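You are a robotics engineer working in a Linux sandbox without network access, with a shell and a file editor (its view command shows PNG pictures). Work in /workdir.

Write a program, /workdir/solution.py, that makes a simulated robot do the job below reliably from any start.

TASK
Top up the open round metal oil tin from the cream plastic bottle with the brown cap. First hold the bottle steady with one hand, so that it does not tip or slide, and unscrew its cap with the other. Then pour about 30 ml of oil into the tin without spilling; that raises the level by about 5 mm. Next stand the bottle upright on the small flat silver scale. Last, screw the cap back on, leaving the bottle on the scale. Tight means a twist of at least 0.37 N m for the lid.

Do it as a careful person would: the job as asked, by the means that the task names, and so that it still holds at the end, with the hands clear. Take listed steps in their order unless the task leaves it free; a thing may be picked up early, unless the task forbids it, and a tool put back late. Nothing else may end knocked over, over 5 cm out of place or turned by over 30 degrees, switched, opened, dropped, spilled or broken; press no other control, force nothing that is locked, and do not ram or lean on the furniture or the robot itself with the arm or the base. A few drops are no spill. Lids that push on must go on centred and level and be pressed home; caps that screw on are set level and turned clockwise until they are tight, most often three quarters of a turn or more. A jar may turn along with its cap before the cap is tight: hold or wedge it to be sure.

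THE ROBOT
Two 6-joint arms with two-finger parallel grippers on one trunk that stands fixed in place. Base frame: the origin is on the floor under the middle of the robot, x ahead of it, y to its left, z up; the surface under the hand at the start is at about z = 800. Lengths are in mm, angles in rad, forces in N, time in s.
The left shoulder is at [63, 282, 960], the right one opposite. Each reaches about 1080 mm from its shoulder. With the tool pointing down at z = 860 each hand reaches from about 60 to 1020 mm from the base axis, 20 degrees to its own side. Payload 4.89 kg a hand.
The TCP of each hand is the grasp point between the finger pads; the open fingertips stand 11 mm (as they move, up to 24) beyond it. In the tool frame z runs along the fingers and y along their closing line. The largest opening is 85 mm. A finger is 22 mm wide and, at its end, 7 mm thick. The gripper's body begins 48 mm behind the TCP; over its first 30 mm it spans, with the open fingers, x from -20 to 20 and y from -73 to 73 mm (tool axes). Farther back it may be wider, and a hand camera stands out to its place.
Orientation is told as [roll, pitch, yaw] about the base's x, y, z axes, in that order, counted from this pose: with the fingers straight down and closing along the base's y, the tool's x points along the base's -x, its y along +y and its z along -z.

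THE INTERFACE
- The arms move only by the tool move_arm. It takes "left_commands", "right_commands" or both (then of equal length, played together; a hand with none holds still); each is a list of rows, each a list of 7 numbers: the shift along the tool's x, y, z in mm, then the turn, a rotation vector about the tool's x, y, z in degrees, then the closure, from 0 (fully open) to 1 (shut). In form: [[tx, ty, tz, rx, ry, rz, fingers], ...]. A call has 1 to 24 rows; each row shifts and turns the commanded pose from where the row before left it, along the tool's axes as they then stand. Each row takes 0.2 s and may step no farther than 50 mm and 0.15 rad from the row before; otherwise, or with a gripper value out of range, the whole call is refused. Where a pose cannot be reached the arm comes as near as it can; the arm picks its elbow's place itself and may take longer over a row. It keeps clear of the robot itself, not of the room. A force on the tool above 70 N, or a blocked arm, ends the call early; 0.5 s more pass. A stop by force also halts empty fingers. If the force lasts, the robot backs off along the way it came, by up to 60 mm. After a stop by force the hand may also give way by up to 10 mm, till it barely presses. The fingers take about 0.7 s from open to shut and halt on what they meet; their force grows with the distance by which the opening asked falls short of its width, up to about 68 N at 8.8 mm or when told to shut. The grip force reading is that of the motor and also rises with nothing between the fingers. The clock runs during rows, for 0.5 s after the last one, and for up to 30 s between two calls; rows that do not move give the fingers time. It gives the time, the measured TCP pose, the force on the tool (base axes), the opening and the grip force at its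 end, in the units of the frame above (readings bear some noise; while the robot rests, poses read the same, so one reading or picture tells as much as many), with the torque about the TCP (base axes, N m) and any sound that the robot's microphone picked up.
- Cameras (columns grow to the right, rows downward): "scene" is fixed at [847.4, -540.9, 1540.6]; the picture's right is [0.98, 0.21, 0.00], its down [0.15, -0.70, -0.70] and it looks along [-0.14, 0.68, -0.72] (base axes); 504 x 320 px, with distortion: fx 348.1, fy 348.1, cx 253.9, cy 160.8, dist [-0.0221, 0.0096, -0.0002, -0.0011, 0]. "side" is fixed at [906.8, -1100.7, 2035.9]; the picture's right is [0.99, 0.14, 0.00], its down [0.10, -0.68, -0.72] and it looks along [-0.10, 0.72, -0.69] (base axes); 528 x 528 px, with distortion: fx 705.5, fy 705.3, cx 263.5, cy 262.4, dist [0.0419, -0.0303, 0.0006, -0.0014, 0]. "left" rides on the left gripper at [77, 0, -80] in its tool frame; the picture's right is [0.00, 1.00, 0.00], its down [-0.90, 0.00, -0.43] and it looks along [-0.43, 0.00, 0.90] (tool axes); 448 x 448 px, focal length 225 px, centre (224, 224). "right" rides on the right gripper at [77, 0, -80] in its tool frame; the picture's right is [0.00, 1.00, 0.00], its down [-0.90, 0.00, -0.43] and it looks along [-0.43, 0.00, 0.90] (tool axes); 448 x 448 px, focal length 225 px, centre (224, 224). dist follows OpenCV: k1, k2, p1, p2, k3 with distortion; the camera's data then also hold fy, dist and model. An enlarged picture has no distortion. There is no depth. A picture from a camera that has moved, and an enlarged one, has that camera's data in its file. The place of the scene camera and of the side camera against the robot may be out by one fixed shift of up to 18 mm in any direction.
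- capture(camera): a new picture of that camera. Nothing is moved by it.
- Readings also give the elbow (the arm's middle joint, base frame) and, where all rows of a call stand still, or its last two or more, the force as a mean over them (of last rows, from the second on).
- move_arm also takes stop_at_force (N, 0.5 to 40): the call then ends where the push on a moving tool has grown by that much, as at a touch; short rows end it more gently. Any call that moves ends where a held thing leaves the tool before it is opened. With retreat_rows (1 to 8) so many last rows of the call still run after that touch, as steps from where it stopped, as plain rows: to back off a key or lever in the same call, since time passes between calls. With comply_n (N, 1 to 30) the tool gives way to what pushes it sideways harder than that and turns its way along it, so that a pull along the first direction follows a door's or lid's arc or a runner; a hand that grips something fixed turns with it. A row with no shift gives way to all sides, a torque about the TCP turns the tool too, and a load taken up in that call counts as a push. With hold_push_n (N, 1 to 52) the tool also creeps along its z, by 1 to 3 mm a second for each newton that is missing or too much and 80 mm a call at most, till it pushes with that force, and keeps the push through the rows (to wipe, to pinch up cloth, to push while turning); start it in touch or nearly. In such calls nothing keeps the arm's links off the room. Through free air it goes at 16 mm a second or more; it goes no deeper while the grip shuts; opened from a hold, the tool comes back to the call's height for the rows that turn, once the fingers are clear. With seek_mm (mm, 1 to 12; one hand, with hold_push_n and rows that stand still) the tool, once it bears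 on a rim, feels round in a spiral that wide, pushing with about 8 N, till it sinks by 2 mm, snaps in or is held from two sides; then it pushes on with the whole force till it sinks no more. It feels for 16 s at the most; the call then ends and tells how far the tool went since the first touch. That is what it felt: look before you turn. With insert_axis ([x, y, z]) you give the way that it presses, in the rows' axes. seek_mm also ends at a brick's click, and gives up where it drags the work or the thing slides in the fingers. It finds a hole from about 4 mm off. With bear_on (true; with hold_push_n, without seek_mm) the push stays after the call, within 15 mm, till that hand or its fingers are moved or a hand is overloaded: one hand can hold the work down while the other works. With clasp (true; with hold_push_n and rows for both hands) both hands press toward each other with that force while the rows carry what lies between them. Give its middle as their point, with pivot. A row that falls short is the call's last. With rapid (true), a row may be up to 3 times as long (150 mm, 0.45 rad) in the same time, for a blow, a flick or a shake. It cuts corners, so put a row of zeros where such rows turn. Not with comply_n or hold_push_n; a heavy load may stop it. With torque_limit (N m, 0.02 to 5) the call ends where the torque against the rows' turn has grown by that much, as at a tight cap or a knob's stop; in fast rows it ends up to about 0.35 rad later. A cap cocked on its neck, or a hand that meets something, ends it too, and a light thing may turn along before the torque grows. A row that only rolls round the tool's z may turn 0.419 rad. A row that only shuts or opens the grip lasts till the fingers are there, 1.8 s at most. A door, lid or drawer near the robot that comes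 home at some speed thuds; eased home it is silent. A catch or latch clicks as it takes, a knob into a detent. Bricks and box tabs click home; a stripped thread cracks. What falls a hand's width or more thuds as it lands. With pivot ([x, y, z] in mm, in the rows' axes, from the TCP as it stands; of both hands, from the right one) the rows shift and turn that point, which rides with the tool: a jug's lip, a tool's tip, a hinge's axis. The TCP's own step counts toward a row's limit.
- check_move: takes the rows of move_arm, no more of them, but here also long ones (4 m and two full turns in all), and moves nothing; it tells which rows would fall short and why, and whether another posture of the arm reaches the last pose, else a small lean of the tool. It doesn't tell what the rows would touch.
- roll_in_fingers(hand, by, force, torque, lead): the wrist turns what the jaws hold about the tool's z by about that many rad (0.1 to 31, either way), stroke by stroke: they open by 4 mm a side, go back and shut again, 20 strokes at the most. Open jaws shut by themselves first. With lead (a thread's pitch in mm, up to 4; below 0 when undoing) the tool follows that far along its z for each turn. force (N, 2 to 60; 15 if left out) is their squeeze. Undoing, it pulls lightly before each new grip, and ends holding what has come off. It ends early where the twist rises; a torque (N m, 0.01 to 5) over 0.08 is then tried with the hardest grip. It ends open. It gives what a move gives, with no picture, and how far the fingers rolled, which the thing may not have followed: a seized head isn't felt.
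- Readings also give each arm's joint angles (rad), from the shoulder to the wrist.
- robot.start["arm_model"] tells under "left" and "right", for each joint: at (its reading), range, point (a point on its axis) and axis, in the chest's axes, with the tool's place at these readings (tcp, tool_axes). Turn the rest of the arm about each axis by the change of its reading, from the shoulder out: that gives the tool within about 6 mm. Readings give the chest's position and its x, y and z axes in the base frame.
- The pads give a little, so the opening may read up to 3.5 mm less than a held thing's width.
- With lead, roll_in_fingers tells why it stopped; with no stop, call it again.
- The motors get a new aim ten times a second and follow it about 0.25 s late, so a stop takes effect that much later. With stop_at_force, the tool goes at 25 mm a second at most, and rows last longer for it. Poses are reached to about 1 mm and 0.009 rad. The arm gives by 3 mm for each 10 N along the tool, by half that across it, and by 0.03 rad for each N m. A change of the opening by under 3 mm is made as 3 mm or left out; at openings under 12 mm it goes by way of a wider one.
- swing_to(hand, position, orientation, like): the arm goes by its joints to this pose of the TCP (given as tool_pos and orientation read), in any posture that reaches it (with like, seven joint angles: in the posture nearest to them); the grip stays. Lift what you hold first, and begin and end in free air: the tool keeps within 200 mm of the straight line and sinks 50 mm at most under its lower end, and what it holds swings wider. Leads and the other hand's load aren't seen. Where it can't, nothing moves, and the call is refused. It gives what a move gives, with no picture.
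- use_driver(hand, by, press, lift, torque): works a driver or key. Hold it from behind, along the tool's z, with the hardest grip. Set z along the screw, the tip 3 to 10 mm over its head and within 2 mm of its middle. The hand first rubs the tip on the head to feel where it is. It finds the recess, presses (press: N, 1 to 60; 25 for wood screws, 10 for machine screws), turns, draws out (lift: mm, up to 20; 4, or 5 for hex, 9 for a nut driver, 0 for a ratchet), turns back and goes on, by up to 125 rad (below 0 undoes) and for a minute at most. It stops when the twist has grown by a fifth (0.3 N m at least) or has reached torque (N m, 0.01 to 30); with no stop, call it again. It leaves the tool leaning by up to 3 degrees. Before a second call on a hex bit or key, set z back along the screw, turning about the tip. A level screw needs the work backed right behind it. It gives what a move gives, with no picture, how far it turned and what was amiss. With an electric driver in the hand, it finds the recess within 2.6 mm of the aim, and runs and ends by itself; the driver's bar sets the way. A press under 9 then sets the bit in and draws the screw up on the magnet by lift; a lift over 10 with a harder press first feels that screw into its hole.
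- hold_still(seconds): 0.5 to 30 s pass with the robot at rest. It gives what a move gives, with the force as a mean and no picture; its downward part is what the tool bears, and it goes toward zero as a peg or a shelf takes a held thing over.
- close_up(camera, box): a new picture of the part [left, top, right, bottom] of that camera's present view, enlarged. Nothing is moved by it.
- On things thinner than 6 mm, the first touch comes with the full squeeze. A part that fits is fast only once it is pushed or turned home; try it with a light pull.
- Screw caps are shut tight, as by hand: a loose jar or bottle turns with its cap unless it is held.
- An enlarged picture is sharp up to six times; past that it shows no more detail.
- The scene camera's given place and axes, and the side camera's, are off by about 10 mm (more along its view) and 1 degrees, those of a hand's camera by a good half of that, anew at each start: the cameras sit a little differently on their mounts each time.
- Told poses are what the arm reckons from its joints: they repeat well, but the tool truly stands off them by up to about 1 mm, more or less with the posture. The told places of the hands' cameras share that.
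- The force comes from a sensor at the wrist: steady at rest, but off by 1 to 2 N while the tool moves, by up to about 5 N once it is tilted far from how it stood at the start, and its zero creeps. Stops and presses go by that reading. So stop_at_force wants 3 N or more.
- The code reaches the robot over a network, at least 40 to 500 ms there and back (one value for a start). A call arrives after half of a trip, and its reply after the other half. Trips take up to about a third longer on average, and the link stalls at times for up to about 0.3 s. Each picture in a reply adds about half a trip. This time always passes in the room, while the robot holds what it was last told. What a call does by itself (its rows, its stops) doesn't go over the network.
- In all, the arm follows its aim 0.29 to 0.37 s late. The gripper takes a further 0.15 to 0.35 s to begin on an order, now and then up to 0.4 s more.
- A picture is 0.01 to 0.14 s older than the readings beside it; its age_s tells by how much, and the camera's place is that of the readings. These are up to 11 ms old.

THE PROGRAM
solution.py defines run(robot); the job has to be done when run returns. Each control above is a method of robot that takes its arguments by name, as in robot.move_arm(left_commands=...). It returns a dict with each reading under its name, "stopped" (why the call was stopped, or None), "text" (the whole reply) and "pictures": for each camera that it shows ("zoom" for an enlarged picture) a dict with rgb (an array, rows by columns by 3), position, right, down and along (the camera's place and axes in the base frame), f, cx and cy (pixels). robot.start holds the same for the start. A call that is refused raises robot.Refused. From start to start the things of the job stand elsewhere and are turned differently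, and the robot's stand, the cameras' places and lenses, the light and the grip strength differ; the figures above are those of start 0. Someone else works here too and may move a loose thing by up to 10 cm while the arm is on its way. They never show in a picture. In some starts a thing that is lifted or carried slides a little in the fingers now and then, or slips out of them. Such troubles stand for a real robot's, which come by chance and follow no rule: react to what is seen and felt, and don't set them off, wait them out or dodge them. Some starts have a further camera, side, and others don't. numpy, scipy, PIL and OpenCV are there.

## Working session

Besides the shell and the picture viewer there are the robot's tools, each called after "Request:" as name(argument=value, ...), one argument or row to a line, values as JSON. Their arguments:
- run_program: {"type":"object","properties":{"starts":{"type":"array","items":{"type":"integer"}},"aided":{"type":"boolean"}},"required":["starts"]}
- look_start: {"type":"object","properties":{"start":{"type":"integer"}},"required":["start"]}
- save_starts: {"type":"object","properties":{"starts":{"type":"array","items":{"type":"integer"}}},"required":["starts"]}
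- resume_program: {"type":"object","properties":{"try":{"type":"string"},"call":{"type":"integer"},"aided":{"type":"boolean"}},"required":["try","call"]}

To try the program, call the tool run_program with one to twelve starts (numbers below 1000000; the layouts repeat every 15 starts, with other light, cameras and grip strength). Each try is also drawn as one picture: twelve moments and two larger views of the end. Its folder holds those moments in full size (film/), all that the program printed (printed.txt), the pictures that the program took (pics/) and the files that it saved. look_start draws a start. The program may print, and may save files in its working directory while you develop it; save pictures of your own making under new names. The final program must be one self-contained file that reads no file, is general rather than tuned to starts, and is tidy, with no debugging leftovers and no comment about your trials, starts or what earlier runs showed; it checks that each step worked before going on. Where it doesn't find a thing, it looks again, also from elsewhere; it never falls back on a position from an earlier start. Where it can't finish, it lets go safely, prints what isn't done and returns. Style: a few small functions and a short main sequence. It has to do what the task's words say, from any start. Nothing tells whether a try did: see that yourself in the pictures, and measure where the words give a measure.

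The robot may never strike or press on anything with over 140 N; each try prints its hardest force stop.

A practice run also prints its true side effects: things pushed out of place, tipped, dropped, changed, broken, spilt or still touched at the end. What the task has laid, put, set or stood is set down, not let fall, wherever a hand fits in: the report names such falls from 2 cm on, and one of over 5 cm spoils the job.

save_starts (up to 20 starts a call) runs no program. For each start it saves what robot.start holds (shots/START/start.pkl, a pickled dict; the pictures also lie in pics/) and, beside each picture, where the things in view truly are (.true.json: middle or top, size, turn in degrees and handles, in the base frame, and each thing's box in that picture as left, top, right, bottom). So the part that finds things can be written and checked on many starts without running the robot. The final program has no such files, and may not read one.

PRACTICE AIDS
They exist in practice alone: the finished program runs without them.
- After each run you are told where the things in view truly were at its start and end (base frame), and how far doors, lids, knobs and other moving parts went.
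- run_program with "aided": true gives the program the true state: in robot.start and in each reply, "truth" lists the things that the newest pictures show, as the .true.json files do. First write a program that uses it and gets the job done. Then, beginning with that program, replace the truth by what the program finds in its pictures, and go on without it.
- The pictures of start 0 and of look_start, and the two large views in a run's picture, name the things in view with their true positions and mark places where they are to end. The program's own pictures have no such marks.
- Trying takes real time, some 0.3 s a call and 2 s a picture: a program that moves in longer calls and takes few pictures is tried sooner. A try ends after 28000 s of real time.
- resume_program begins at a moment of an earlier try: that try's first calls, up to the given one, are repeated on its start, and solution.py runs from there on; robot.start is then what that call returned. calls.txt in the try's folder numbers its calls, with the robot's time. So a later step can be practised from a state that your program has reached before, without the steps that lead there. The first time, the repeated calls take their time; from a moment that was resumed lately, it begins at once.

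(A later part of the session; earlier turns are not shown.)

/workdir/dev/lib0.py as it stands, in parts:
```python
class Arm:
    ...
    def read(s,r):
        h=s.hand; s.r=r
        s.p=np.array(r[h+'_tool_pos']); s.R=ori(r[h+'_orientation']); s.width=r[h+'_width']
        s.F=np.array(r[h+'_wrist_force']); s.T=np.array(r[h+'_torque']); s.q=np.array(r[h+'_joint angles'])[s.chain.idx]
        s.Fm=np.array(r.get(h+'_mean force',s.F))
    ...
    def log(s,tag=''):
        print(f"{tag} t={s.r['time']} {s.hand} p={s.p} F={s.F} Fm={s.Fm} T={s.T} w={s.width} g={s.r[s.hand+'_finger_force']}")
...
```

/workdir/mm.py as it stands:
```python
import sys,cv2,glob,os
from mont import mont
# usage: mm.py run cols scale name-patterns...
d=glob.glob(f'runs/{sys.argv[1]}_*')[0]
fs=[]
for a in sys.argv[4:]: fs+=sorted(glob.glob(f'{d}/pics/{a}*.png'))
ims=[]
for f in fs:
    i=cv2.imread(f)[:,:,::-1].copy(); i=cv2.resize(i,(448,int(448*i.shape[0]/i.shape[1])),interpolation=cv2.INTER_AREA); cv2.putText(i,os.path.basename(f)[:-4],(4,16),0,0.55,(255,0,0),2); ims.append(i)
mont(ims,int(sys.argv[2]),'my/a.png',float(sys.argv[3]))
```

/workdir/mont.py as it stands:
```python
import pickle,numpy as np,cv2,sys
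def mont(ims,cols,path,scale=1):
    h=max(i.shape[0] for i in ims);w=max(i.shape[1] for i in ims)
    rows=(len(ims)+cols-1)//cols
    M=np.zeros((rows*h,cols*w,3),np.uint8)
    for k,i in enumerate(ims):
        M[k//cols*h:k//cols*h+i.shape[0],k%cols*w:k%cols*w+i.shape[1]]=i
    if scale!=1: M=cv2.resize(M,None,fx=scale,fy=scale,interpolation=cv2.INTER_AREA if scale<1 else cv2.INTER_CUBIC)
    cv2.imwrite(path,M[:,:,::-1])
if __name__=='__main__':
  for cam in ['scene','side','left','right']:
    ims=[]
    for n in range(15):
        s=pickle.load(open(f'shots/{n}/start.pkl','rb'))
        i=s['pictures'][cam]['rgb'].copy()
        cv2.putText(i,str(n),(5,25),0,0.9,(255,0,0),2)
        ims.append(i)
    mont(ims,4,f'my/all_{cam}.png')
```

View /workdir/my/a.png

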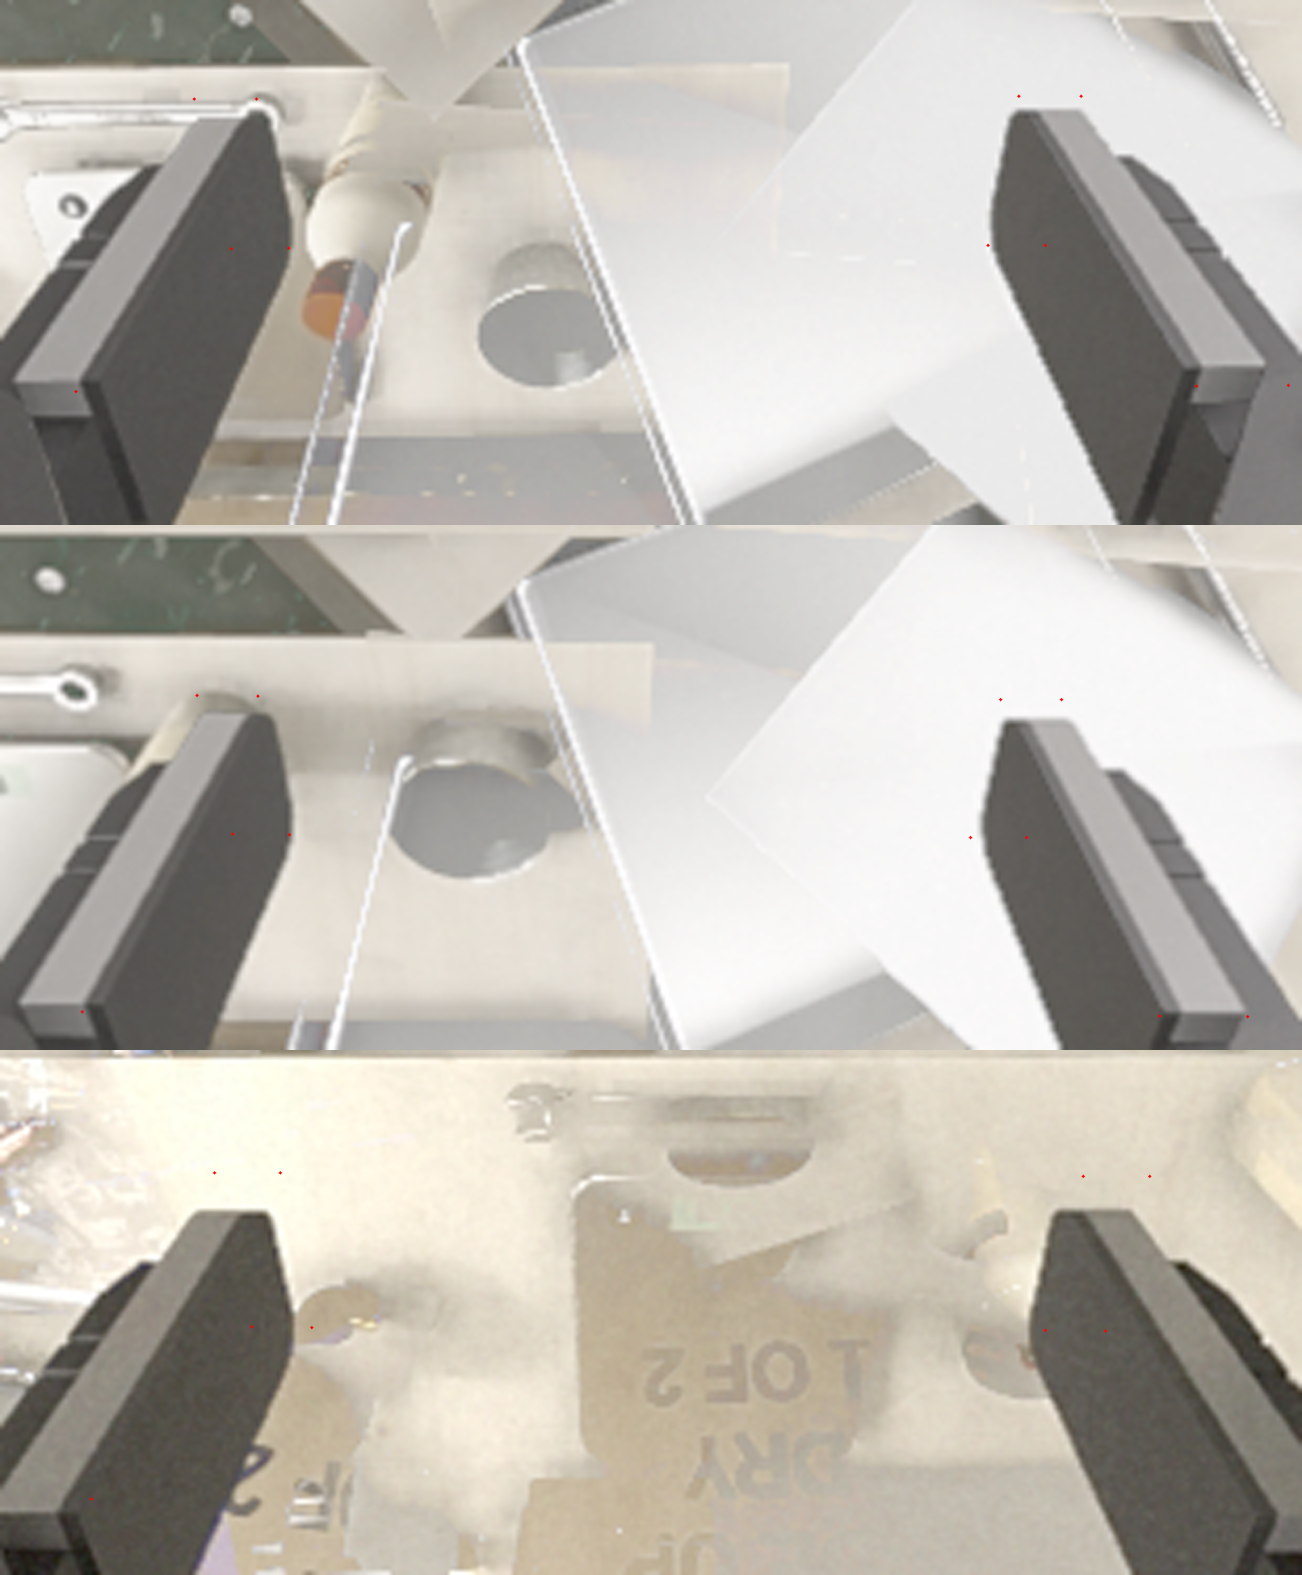

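```bash
cd /workdir && cat > dev/vis.py <<'E'
import cv2
import numpy as np
from scipy.ndimage import map_coordinates
from scipy.optimize import least_squares
from scipy.spatial.transform import Rotation

UP = np.array([0.0, 0.0, 1.0])


def turn(axis, degrees):
    return Rotation.from_rotvec(np.multiply(axis, degrees), degrees=True).as_matrix()


class View:
    """A picture with its camera's place, corrected by the error of the camera's mount."""

    def __init__(self, picture, mount):
        told = np.c_[picture["right"], picture["down"], picture["along"]]
        self.rgb = picture["rgb"].astype(np.float32)
        self.place = picture["position"] + told @ mount[:3]
        self.axes = told @ turn(mount[3:], 1)
        self.f, self.centre = picture["f"], np.array([picture["cx"], picture["cy"]]) - 0.5

    def project(self, points):
        local = (points - self.place) @ self.axes
        return self.centre + self.f * local[..., :2] / np.maximum(local[..., 2:], 1.0)

    def scale(self, point):
        return self.f / max((point - self.place) @ self.axes[:, 2], 1.0)


def sample(image, pixels, outside=np.nan):
    flat = pixels.reshape(-1, pixels.shape[-2], 2).astype(np.float32)
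    values = cv2.remap(image, flat, None, cv2.INTER_LINEAR, borderValue=(outside,) * 3)
    return values.reshape(pixels.shape[:-1] + image.shape[2:])


def find_edges(image, pixels, normals, reach):
    """For each pixel, the strongest edge along its normal: a fall of a grey image, any change of a coloured one."""
    steps = np.linspace(-reach, reach, 41)
    lines = pixels[:, None] + steps[:, None] * normals[:, None]
    half = max(0.7, reach / 16) * normals[:, None]
    fall = np.nan_to_num(sample(image, lines - half) - sample(image, lines + half))
    strength = (np.linalg.norm(fall, axis=2) if fall.ndim == 3 else np.maximum(fall, 0)) + 1e-9
    best = np.argmax(strength * (1 - 0.6 * (steps / reach) ** 2), axis=1)
    near = np.abs(steps - steps[best, None]) <= max(1.0, reach / 12)
    weights = near * strength ** 3
    return pixels + ((weights @ steps) / weights.sum(1))[:, None] * normals, strength.max(1)
E
cat > t7.py <<'E'
import glob,pickle,time,sys
exec(open('dev/vis.py').read())
from mont import mont
np.set_printoptions(precision=2,suppress=True,linewidth=200)
M=pickle.load(open('my/mounts.pkl','rb'))
def pad_edges(g):
    zt,ztip=g
    P=[];N=[]
    for s in(-1,1):
        for a,b,n,k in [((11,43.5,zt),(11,47.5,zt),(0,0,1),8),((5,42.6,ztip),(-5,42.6,ztip),(0,-1,0),8),((-11,42.6,4),(-11,42.6,-22),(0,-1,0),14)]:
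            a,b,n=[np.array(v,float)*[1,s,1] for v in(a,b,n)]
            P.append(np.linspace(a,b,k)); N.append(np.tile(np.r_[b-a,n],(k,1)))
    return np.concatenate(P),np.concatenate(N)
def calib(pics,p,R,g=(8,11)):
    img=np.log(np.max([q['rgb'] for q in pics],0).mean(2).astype(np.float32)+20)
    P,N=pad_edges(g); P=p+P@R.T
    V=View(pics[-1],np.zeros(6)); u=V.project(P)
    t=V.project(P+0.01*N[:,:3]@R.T)-u; n=np.c_[t[:,1],-t[:,0]]; n/=np.linalg.norm(n,axis=1)[:,None]
    n*=np.sign(((V.project(P+N[:,3:]@R.T)-u)*n).sum(1))[:,None]
    sh=np.mgrid[-18:19:1.5,-18:19:1.5,-18:19:1.5].reshape(3,-1).T
    U=V.project(P-(sh@V.axes.T)[:,None])
    sc=np.clip(sample(img,U+2.5*n)-sample(img,U-2.5*n),-1,0.5).mean(1)
    m=np.r_[sh[np.nanargmax(sc)],0,0,0]
    for reach in(5,3,2):
        e,s=find_edges(-img,View(pics[-1],m).project(P),n,reach)
        f=lambda m:np.r_[((View(pics[-1],m).project(P)-e)*n).sum(1),m[3:]*[3,3,1]]
        m=least_squares(f,m,loss='soft_l1',f_scale=0.3).x
    return m,f(m)[:-3],img,View(pics[-1],m).project(P),np.nanmax(sc)
if __name__=='__main__':
  out={};ims=[];res=[]
  for d in sorted(glob.glob('runs/00[89]_*'),key=lambda s:int(s.split('start')[1])):
    D=pickle.load(open(d+'/data.pkl','rb'))
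    for h in('left','right'):
        e=D[h+'3']; m,r,img,u,sc=calib([D[h+str(k)]['pic'] for k in range(4)],e['p'],e['R']); out[d,h]=m
        print(d[9:],h,m,'BA-',(M[d,h]-m),round(r.std(),2),round(sc,2)); res.append(r)
  print(np.median(res,0)); print('median BA diff',np.median([M[k]-out[k] for k in out],0),'mean',np.mean(list(out.values()),0))
  pickle.dump(out,open('my/mounts2.pkl','wb'))
E
python t7.py
```

```text
start0 left [ 1.92 -4.78  4.11  0.04 -0.24  0.14] BA- [ 0.35 -1.57 -0.28 -0.32 -0.33 -0.26] 0.35 0.44
start0 right [ 8.39  1.83 11.26 -0.01  0.37 -0.13] BA- [-1.37 -1.58  0.11 -0.55  0.12 -0.2 ] 0.2 0.5
start1 left [-0.92 -1.16  0.76  0.01  0.11 -0.33] BA- [-1.87 -1.49  1.82 -0.15  0.38 -0.14] 0.22 0.48
start1 right [4.52 1.38 5.02 0.07 0.08 0.18] BA- [-0.29  0.94  0.79 -0.28  0.09 -0.43] 0.22 0.5
start2 left [ 3.57  0.21  2.72  0.16 -0.01 -0.59] BA- [ 0.25  2.06  0.26  0.01 -0.05  0.24] 0.26 0.5
start2 right [-1.31 -2.08  8.8   0.08 -0.23 -0.  ] BA- [-2.28  2.63  0.98 -0.06 -0.03 -0.21] 0.32 0.5
start3 left [ 6.59 -3.04  0.96  0.03  0.35  0.19] BA- [-1.56 -0.71  0.77  0.14  0.17  0.02] 0.22 0.48
start3 right [-1.74  2.73  6.67  0.08  0.09 -0.23] BA- [-0.41 -2.87 -1.55 -0.05  0.01  0.11] 0.26 0.48
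start4 left [-1.38  6.47 -3.74  0.1  -0.03  0.32] BA- [18.78  1.77 -8.72 -0.2  -0.19  0.49] 0.32 0.44
start4 right [-6.39  3.25  5.29  0.05 -0.22 -0.18] BA- [ 0.83 -6.15 -1.95 -0.1  -0.48  0.22] 0.2 0.5
start5 left [0.58 2.26 3.13 0.1  0.13 0.71] BA- [-0.78 -0.59  0.73 -0.12  0.34 -0.37] 0.27 0.48
start5 right [-2.82  1.36 -3.04  0.04  0.54  0.46] BA- [ 0.29 -0.31 -1.4   0.05 -0.06 -0.35] 0.21 0.49
start6 left [-1.51 -3.77  0.56  0.06  0.1   0.12] BA- [ 1.34  0.34 -1.34 -0.12  0.12  0.18] 0.62 0.42
start6 right [-2.74  0.77  6.79  0.08  0.09  0.03] BA- [-1.67 -0.6   0.77  0.09  0.42 -0.04] 0.19 0.5
start7 left [-1.94  1.09  1.41  0.04  0.1  -0.45] BA- [-0.57  0.21 -0.01 -0.07  0.08  0.43] 0.31 0.48
start7 right [-7.03 13.27 -0.32  0.15  0.01 -0.3 ] BA- [  23.68 -161.03  -58.37   -1.05    1.01    3.18] 0.26 0.49
start8 left [-4.23  1.49  3.02  0.12  0.01  0.27] BA- [-0.58  0.82 -0.87 -0.    0.11 -0.01] 0.57 0.45
start8 right [  1.69   0.74 -11.03   0.06   0.04   0.13] BA- [-0.72  2.77 -1.65  0.23 -0.01 -0.17] 0.24 0.5
start10 left [-0.29 -7.2   0.72 -0.01  0.12 -0.51] BA- [ 0.87 -1.24  1.26 -0.49  0.    0.24] 0.52 0.45
start10 right [-2.59  4.73 -1.71  0.05 -0.22  0.08] BA- [ 1.28 -0.47  0.17  0.03 -0.37  0.14] 0.23 0.47
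start11 left [-4.79  1.3  -1.46  0.13  0.    0.58] BA- [ 0.12 -0.48 -0.58  0.45 -0.14 -0.42] 0.36 0.41
start11 right [-6.49 -2.65 -1.18  0.02  0.02  0.47] BA- [ 0.63 -1.73 -0.88 -0.3  -0.17  0.08] 0.18 0.5
start12 left [ 9.2   5.73 -4.13  0.1  -0.03  0.41] BA- [-7.97  7.65 -7.53  0.16  0.83  0.27] 0.55 0.44
start12 right [-1.46  2.69 -3.51  0.08  0.08 -0.16] BA- [ 2.   -3.33 -1.34  0.34  0.11  0.42] 0.28 0.5
start13 left [ 1.08 -2.71 -6.88  0.05 -0.22 -0.29] BA- [ 1.87  0.44 -1.1   0.36 -0.69 -0.15] 0.26 0.49
start13 right [-7.25 -5.85  3.71  0.02 -0.03  0.36] BA- [-0.74  1.11  0.61 -0.17 -0.18 -0.18] 0.27 0.5
start14 left [ 4.54  4.06 -8.64  0.03 -0.03 -0.73] BA- [ 6.04 -8.14  6.17 -0.56 -0.69 -0.02] 0.47 0.38
start14 right [-0.22 -1.16  8.67  0.1  -0.01  0.1 ] BA- [-2.33 -0.92 -3.23  0.13 -0.    0.16] 0.29 0.5
[ 0.37  0.41  0.18  0.04  0.05  0.06  0.06  0.06 -0.25 -0.16 -0.17 -0.2  -0.16 -0.21 -0.23 -0.17  0.26  0.19  0.23  0.19  0.17  0.17  0.16  0.1   0.08  0.1   0.11  0.13  0.14  0.09  0.43  0.47  0.16
  0.07  0.09  0.1   0.1   0.09 -0.28 -0.21 -0.29 -0.19 -0.29 -0.15 -0.34 -0.21  0.25  0.14  0.16  0.21  0.14  0.17  0.16  0.16  0.15  0.13  0.15  0.14  0.13  0.11]
median BA diff [-0.09 -0.54 -0.43 -0.07  0.    0.01] mean [-0.46  0.75  1.    0.07  0.03  0.02]
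```

```bash
cd /workdir && cat >> dev/vis.py <<'E'


def rings(*radii_and_heights):
    """Points on level circles about the z axis."""
    angles = np.linspace(0, 2 * np.pi, 90, endpoint=False)
    return np.concatenate([np.c_[r * np.cos(angles), r * np.sin(angles), np.full(90, z)] for r, z in radii_and_heights])


def outline(view, points, count=72):
    """Evenly spaced places on the outline of a convex body, as blends of its points, and the outward normals there."""
    pixels = view.project(points)
    hull = cv2.convexHull(pixels.astype(np.float32), returnPoints=False)[:, 0]
    hull = np.r_[hull, hull[0]]
    sides = np.diff(pixels[hull], axis=0)
    ends = np.r_[0, np.cumsum(np.linalg.norm(sides, axis=1))]
    at = np.interp((np.arange(count) + 0.5) / count * ends[-1], ends, np.arange(len(ends)))
    side, part = at.astype(int), at % 1
    blend = np.zeros((count, len(points)))
    blend[np.arange(count), hull[side]] = 1 - part
    blend[np.arange(count), hull[side + 1]] = part
    normals = sides[side][:, ::-1] * [1, -1]
    return blend, normals / np.linalg.norm(normals, axis=1, keepdims=True)


def fit_outline(view, image, body, guess, reaches):
    """Moves body(parameters) till its outline lies on edges, sought within the reaches (mm).
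    Gives the parameters and the share of the outline that fits."""
    for reach in reaches:
        blend, normals = outline(view, body(guess))
        reach = max(2.0, reach * view.scale(body(guess).mean(0)))
        edges, strength = find_edges(image, view.project(blend @ body(guess)), normals, reach)
        weights = np.minimum(1, strength / np.median(strength))

        def misses(parameters):
            return ((view.project(blend @ body(parameters)) - edges) * normals).sum(1)

        step = least_squares(lambda d: np.r_[weights * misses(guess + d), 0.02 * d], 0.0 * guess, loss="cauchy", f_scale=reach / 6).x
        guess = guess + step
    return guess, np.mean((np.abs(misses(guess)) < reach / 3) & (weights > 0.2))


def tints(view):
    """How much redder than green, and greener than blue, each pixel is."""
    red, green, blue = np.moveaxis(np.log(view.rgb + 8), 2, 0)
    return red - green, green - blue


def brownness(view):
    return np.clip(np.minimum(*tints(view)), 0.1, 0.5)
E
cat > t8.py <<'E'
import glob,pickle,time,sys
exec(open('dev/vis.py').read())
from mont import mont
np.set_printoptions(precision=2,suppress=True,linewidth=200)
M=pickle.load(open('my/mounts2.pkl','rb'))
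CAP=rings((14,8),(15,7),(15,-8),(15,-12),(14.3,-13))
ims=[];E=[]
for d in sorted(glob.glob('runs/00[89]_*'),key=lambda s:int(s.split('start')[1])):
    D=pickle.load(open(d+'/data.pkl','rb')); row=[];txt=''
    for k,h in(('prez','left'),('atz','left'),('abovez','right'),('downz','right')):
        e=D[k]; V=View(e['pic'],M[d,h]); c=np.array([t for t in e['truth'] if t['name']=='lid'][0]['centre'])
        g,q=fit_outline(V,brownness(V),lambda p:CAP+p,c+[1,1,0.],(5,2,1,0.6))
        row.append(g-c); txt+=f' {g-c} {q:.2f}'
        im=e['pic']['rgb'].copy(); b,n=outline(V,CAP+g)
        for u in V.project(b@(CAP+g)): cv2.circle(im,tuple(np.round(u).astype(int)),1,(0,255,0),-1)
        ims.append(im)
    print(d[9:],txt); E.append(row)
print(np.mean(E,0),np.std(E,0))
mont(ims[:12],4,'my/a.png',0.9)
E
python t8.py
```

```text
start0  [-1.12  0.18 -0.05] 0.81 [-1.05  0.35 -0.48] 0.88 [ 0.24  0.21 -0.16] 0.82 [ 1.19  0.51 -0.69] 0.82
start1  [-1.27 -0.11  0.3 ] 0.82 [-1.35 -0.78 -0.08] 0.82 [0.5  0.31 0.36] 0.75 [-0.24  0.53  0.23] 0.81
start2  [-0.63  0.2   1.11] 0.88 [-0.6   0.09  1.06] 0.81 [ 0.33 -0.86  0.13] 0.75 [ 0.41 -0.09 -1.4 ] 0.78
start3  [-0.87 -0.3  -0.61] 0.78 [-1.4  -0.23 -0.55] 0.82 [-0.55  0.33 -1.11] 0.72 [-0.24  0.03 -1.13] 0.60
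start4  [ 0.24 -0.   -0.16] 0.89 [-0.07 -0.24 -0.27] 0.82 [-0.12  0.64 -0.11] 0.74 [ 0.6   0.61 -0.59] 0.74
start5  [ 0.69 -0.61 -0.96] 0.92 [ 0.46 -1.11 -1.19] 0.92 [ 0.78 -0.14  0.25] 0.82 [ 1.14 -0.17  0.16] 0.78
start6  [ 0.73 -0.14 -0.33] 0.92 [ 0.08 -0.23 -0.3 ] 0.89 [ 0.34 -0.43  0.16] 0.75 [ 0.78 -0.27 -0.53] 0.60
start7  [ 0.87 -0.26 -1.13] 0.89 [ 0.76 -0.15 -1.16] 0.81 [-0.28  0.06  0.41] 0.82 [-0.11  0.5  -0.09] 0.81
start8  [ 0.43 -0.75 -0.11] 0.89 [ 0.33 -0.95 -0.11] 0.83 [ 1.01  0.22 -2.48] 0.74 [ 0.78 -0.23 -2.43] 0.76
start10  [-0.56  0.68 -0.54] 0.88 [-0.76  0.55 -1.13] 0.82 [-1.71 -0.03  0.33] 0.82 [-1.21 -0.03 -0.12] 0.75
start11  [ 0.36 -0.91 -2.45] 0.82 [ 0.67 -0.58 -1.63] 0.89 [-0.14 -0.14 -0.91] 0.72 [ 0.26 -0.17 -0.1 ] 0.78
start12  [ 0.39 -0.81  0.9 ] 0.89 [ 0.08 -1.25  0.81] 0.90 [-0.58  0.03 -0.18] 0.76 [-0.18  0.26 -0.36] 0.90
start13  [ 1.17 -0.86 -1.52] 0.85 [ 0.68  0.22 -0.45] 0.89 [ 0.9   0.61 -0.37] 0.78 [ 2.14  1.06 -0.36] 0.51
start14  [-0.51  0.33  0.02] 0.89 [-0.44  0.7   0.02] 0.89 [ 0.57  0.01 -1.83] 0.81 [ 2.23  1.11 -2.13] 0.64
[[-0.01 -0.24 -0.39]
 [-0.19 -0.26 -0.39]
 [ 0.09  0.06 -0.39]
 [ 0.54  0.26 -0.68]] [[0.77 0.48 0.9 ]
 [0.72 0.59 0.72]
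 [0.7  0.38 0.85]
 [0.91 0.45 0.79]]
```

View /workdir/my/a.png

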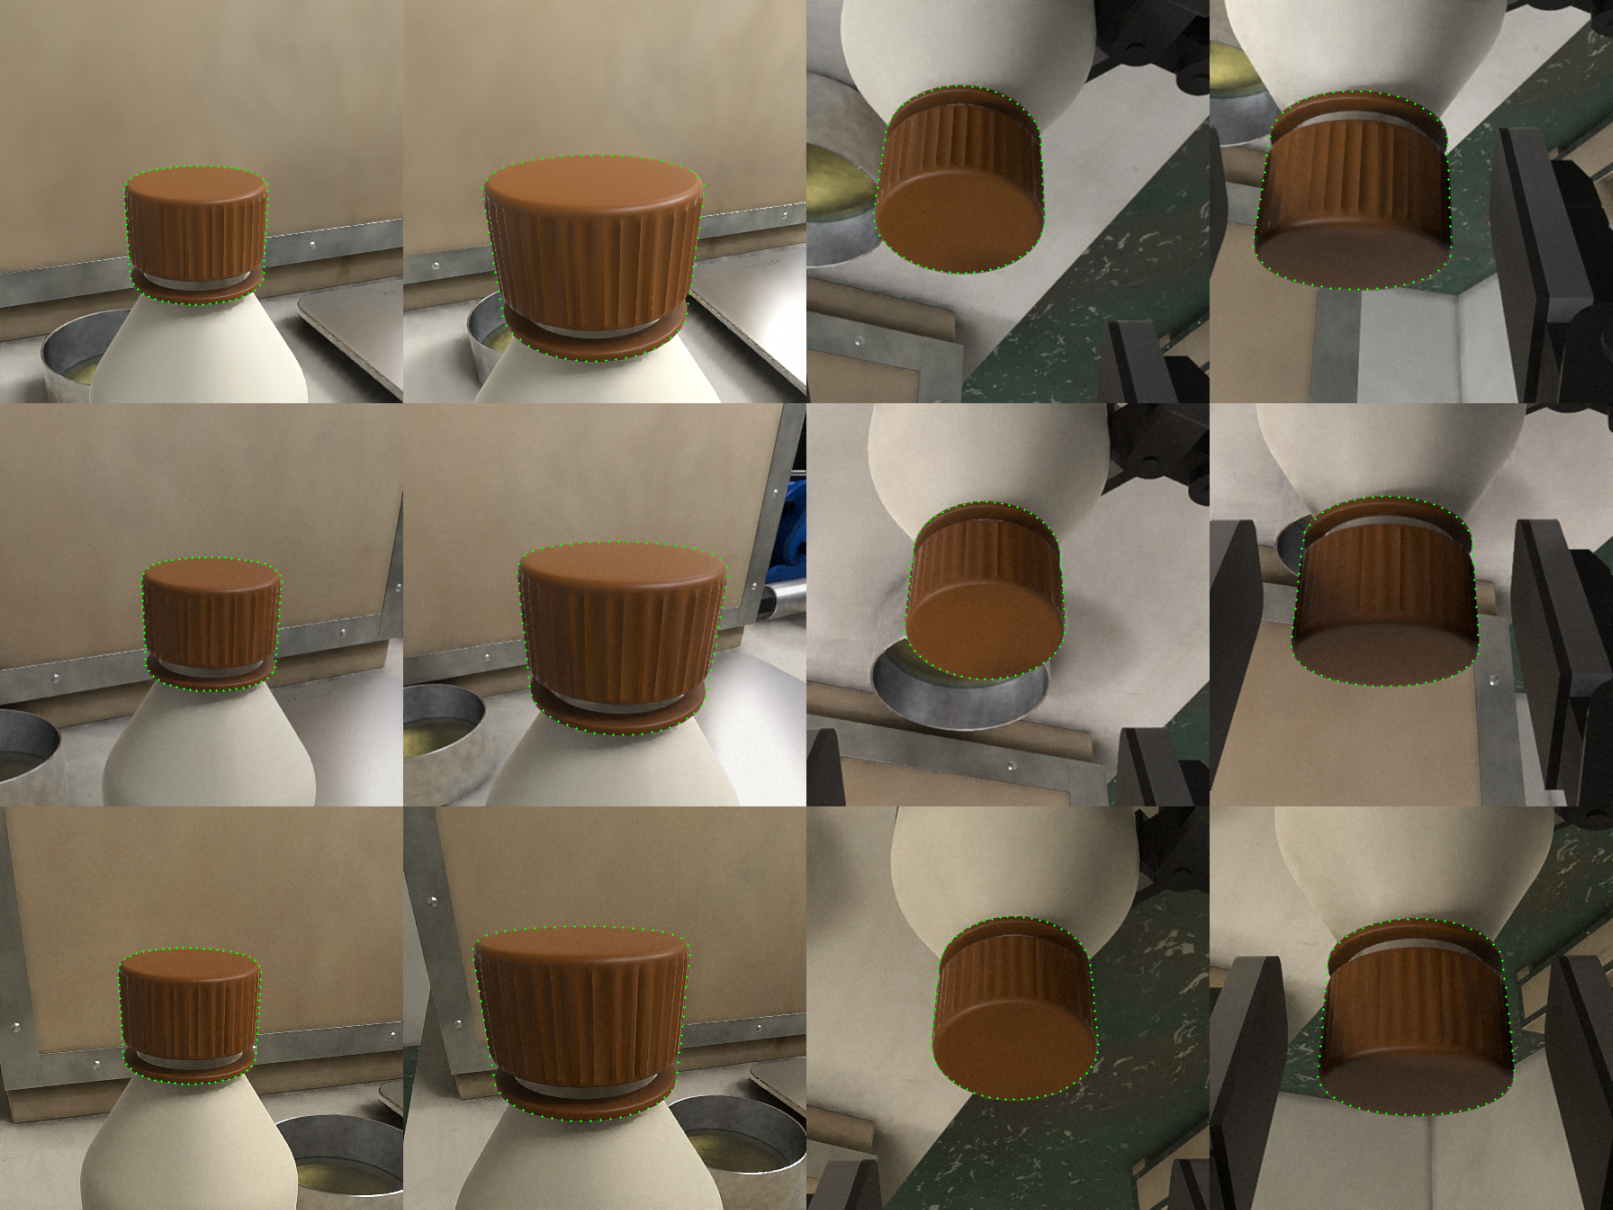

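```bash
cd /workdir && cat > t9.py <<'E'
import glob,pickle,time,sys
exec(open('dev/vis.py').read())
from mont import mont
M=pickle.load(open('my/mounts2.pkl','rb'))
ims=[]
X,Y=np.mgrid[1060:560:-2,330:-290:-2]
for s in (0,3,7,12):
    d=glob.glob(f'runs/00[89]_start{s}')[0]; D=pickle.load(open(d+'/data.pkl','rb'))
    for k in ('left1','left2','left3','right1','right2','right3'):
        V=View(D[k]['pic'],M[d,k[:-1]])
        ims.append(sample(V.rgb,V.project(np.dstack([X,Y,0*X+818.])),0).astype(np.uint8))
mont(ims,6,'my/a.png',1)
E
python t9.py
```

```text
(no output)
```

View /workdir/my/a.png

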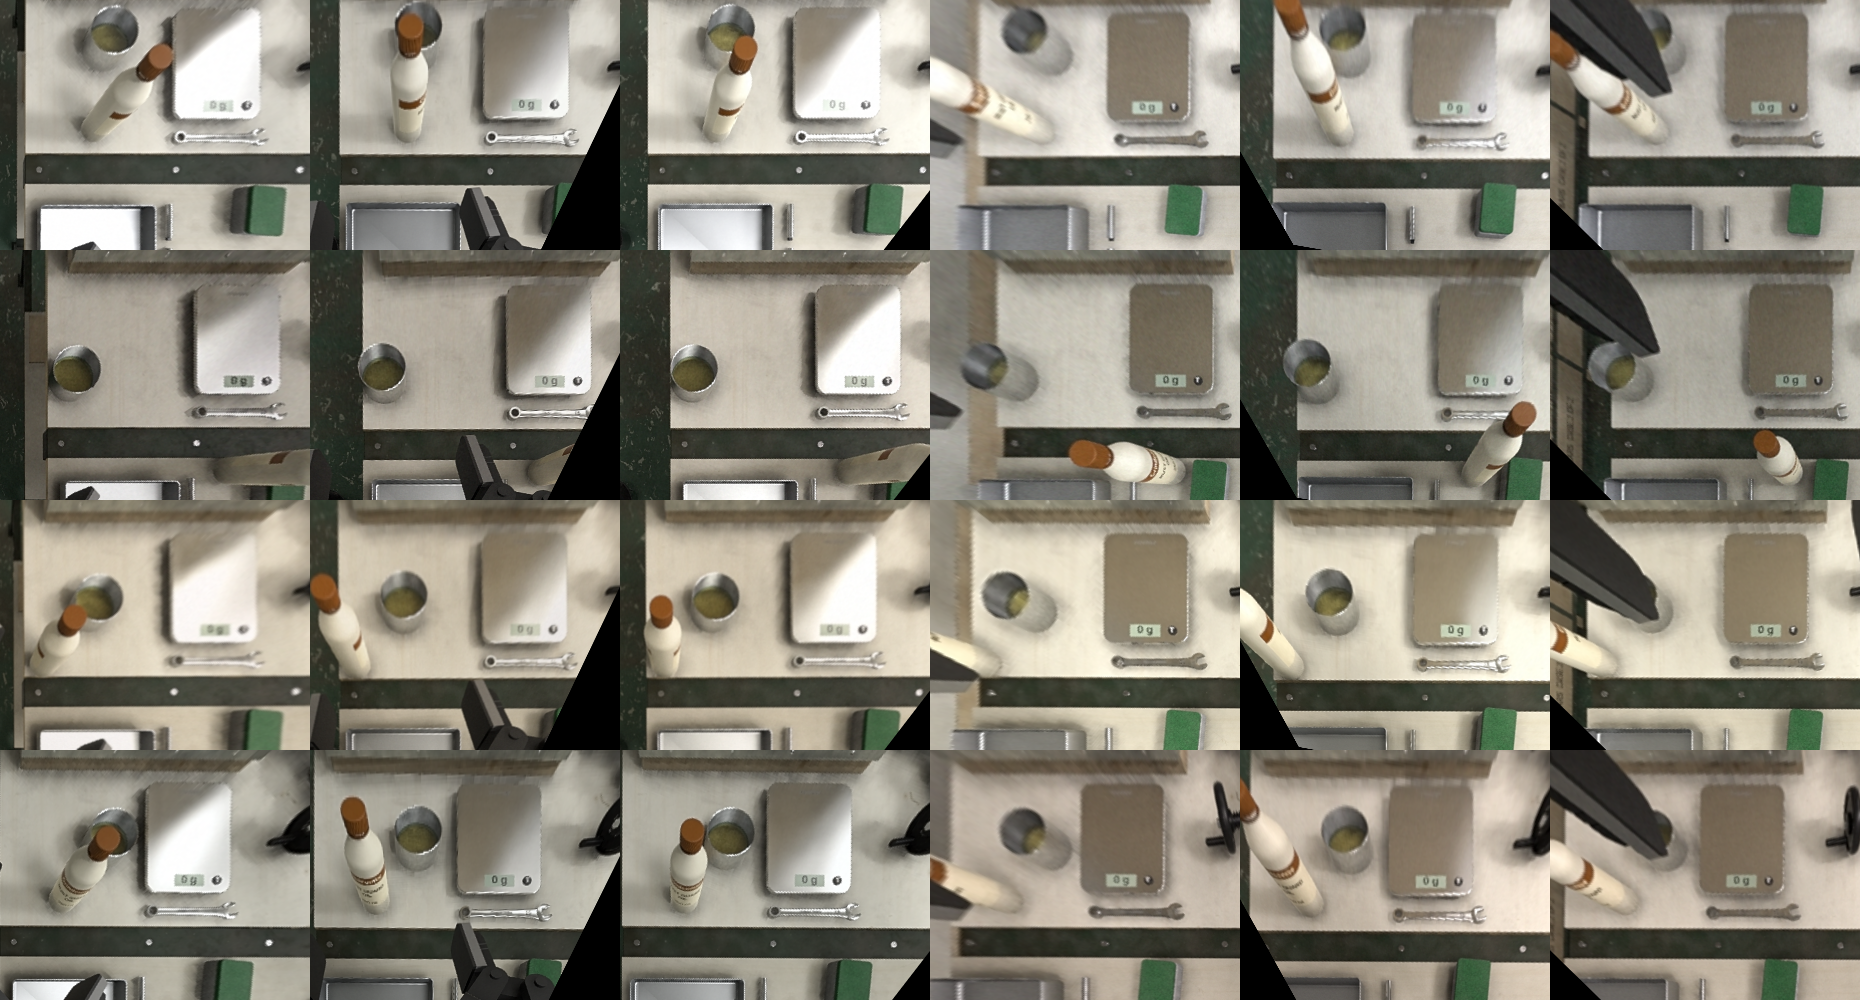

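```bash
cd /workdir && ls runs/005_start9/pics | grep png | tr '\n' ' '; python - <<'E'
import pickle,glob,numpy as np
for d in sorted(glob.glob('runs/00[89]_*'),key=lambda s:int(s.split('start')[1])):
    D=pickle.load(open(d+'/data.pkl','rb')); T={}
    for k in D: T.update({t['name']:t for t in D[k]['truth']})
    print(d[9:],T['lid']['centre'][:2],T['open oil tin']['centre'][:2],T['small parts scale pan']['top'][:2],T['steel parts tray']['centre'][:2],T['cleaning sponge']['centre'][:2])
E
```

```text
083_zoom.png 101_side.png 102_zoom.png 108_side.png 109_right.png 113_zoom.png 114_left.png 117_zoom.png 118_left.png 122_zoom.png 123_left.png 126_zoom.png 127_left.png 131_zoom.png 132_left.png 135_zoom.png 136_left.png 140_zoom.png 141_left.png 144_zoom.png 145_left.png 148_zoom.png 149_left.png 153_zoom.png 154_left.png 157_zoom.png 158_left.png 162_zoom.png 163_left.png 166_zoom.png 167_left.png 171_zoom.png 172_left.png 175_zoom.png 176_left.png 179_zoom.png 180_left.png 184_zoom.png 185_left.png 188_zoom.png 189_left.png 192_zoom.png 203_side.png 204_zoom.png start0 [812.0, 137.0] [977.0, 118.0] [953.0, -100.0] [550.0, 145.0] [640.0, -180.0]
start1 [768.0, 81.0] [954.0, 126.0] [903.0, -100.0] [500.0, 145.0] [590.0, -180.0]
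start2 [753.0, 193.0] [870.0, 76.0] [903.0, -100.0] [500.0, 145.0] [590.0, -180.0]
start3 [621.0, -144.0] [810.0, 184.0] [903.0, -150.0] [500.0, 95.0] [590.0, -230.0]
start4 [809.0, 128.0] [813.0, 241.0] [903.0, -100.0] [500.0, 145.0] [590.0, -180.0]
start5 [789.0, 53.0] [942.0, 131.0] [953.0, -100.0] [550.0, 145.0] [640.0, -180.0]
start6 [797.0, 58.0] [805.0, 163.0] [853.0, -100.0] [450.0, 145.0] [540.0, -180.0]
start7 [738.0, 241.0] [849.0, 143.0] [903.0, -100.0] [500.0, 145.0] [590.0, -180.0]
start8 [821.0, 83.0] [914.0, 217.0] [953.0, -50.0] [550.0, 195.0] [640.0, -130.0]
start10 [824.0, 36.0] [855.0, 179.0] [953.0, -100.0] [550.0, 145.0] [640.0, -180.0]
start11 [756.0, 87.0] [751.0, 218.0] [853.0, -100.0] [450.0, 145.0] [540.0, -180.0]
start12 [766.0, 200.0] [875.0, 115.0] [903.0, -50.0] [500.0, 195.0] [590.0, -130.0]
start13 [754.0, 145.0] [950.0, 159.0] [903.0, -100.0] [500.0, 145.0] [590.0, -180.0]
start14 [694.0, 245.0] [844.0, 190.0] [853.0, -100.0] [450.0, 145.0] [540.0, -180.0]
```

```bash
cd /workdir && python mm.py 005 4 1 109 113 175 179 184 188 192 189
```

```text
(no output)
```

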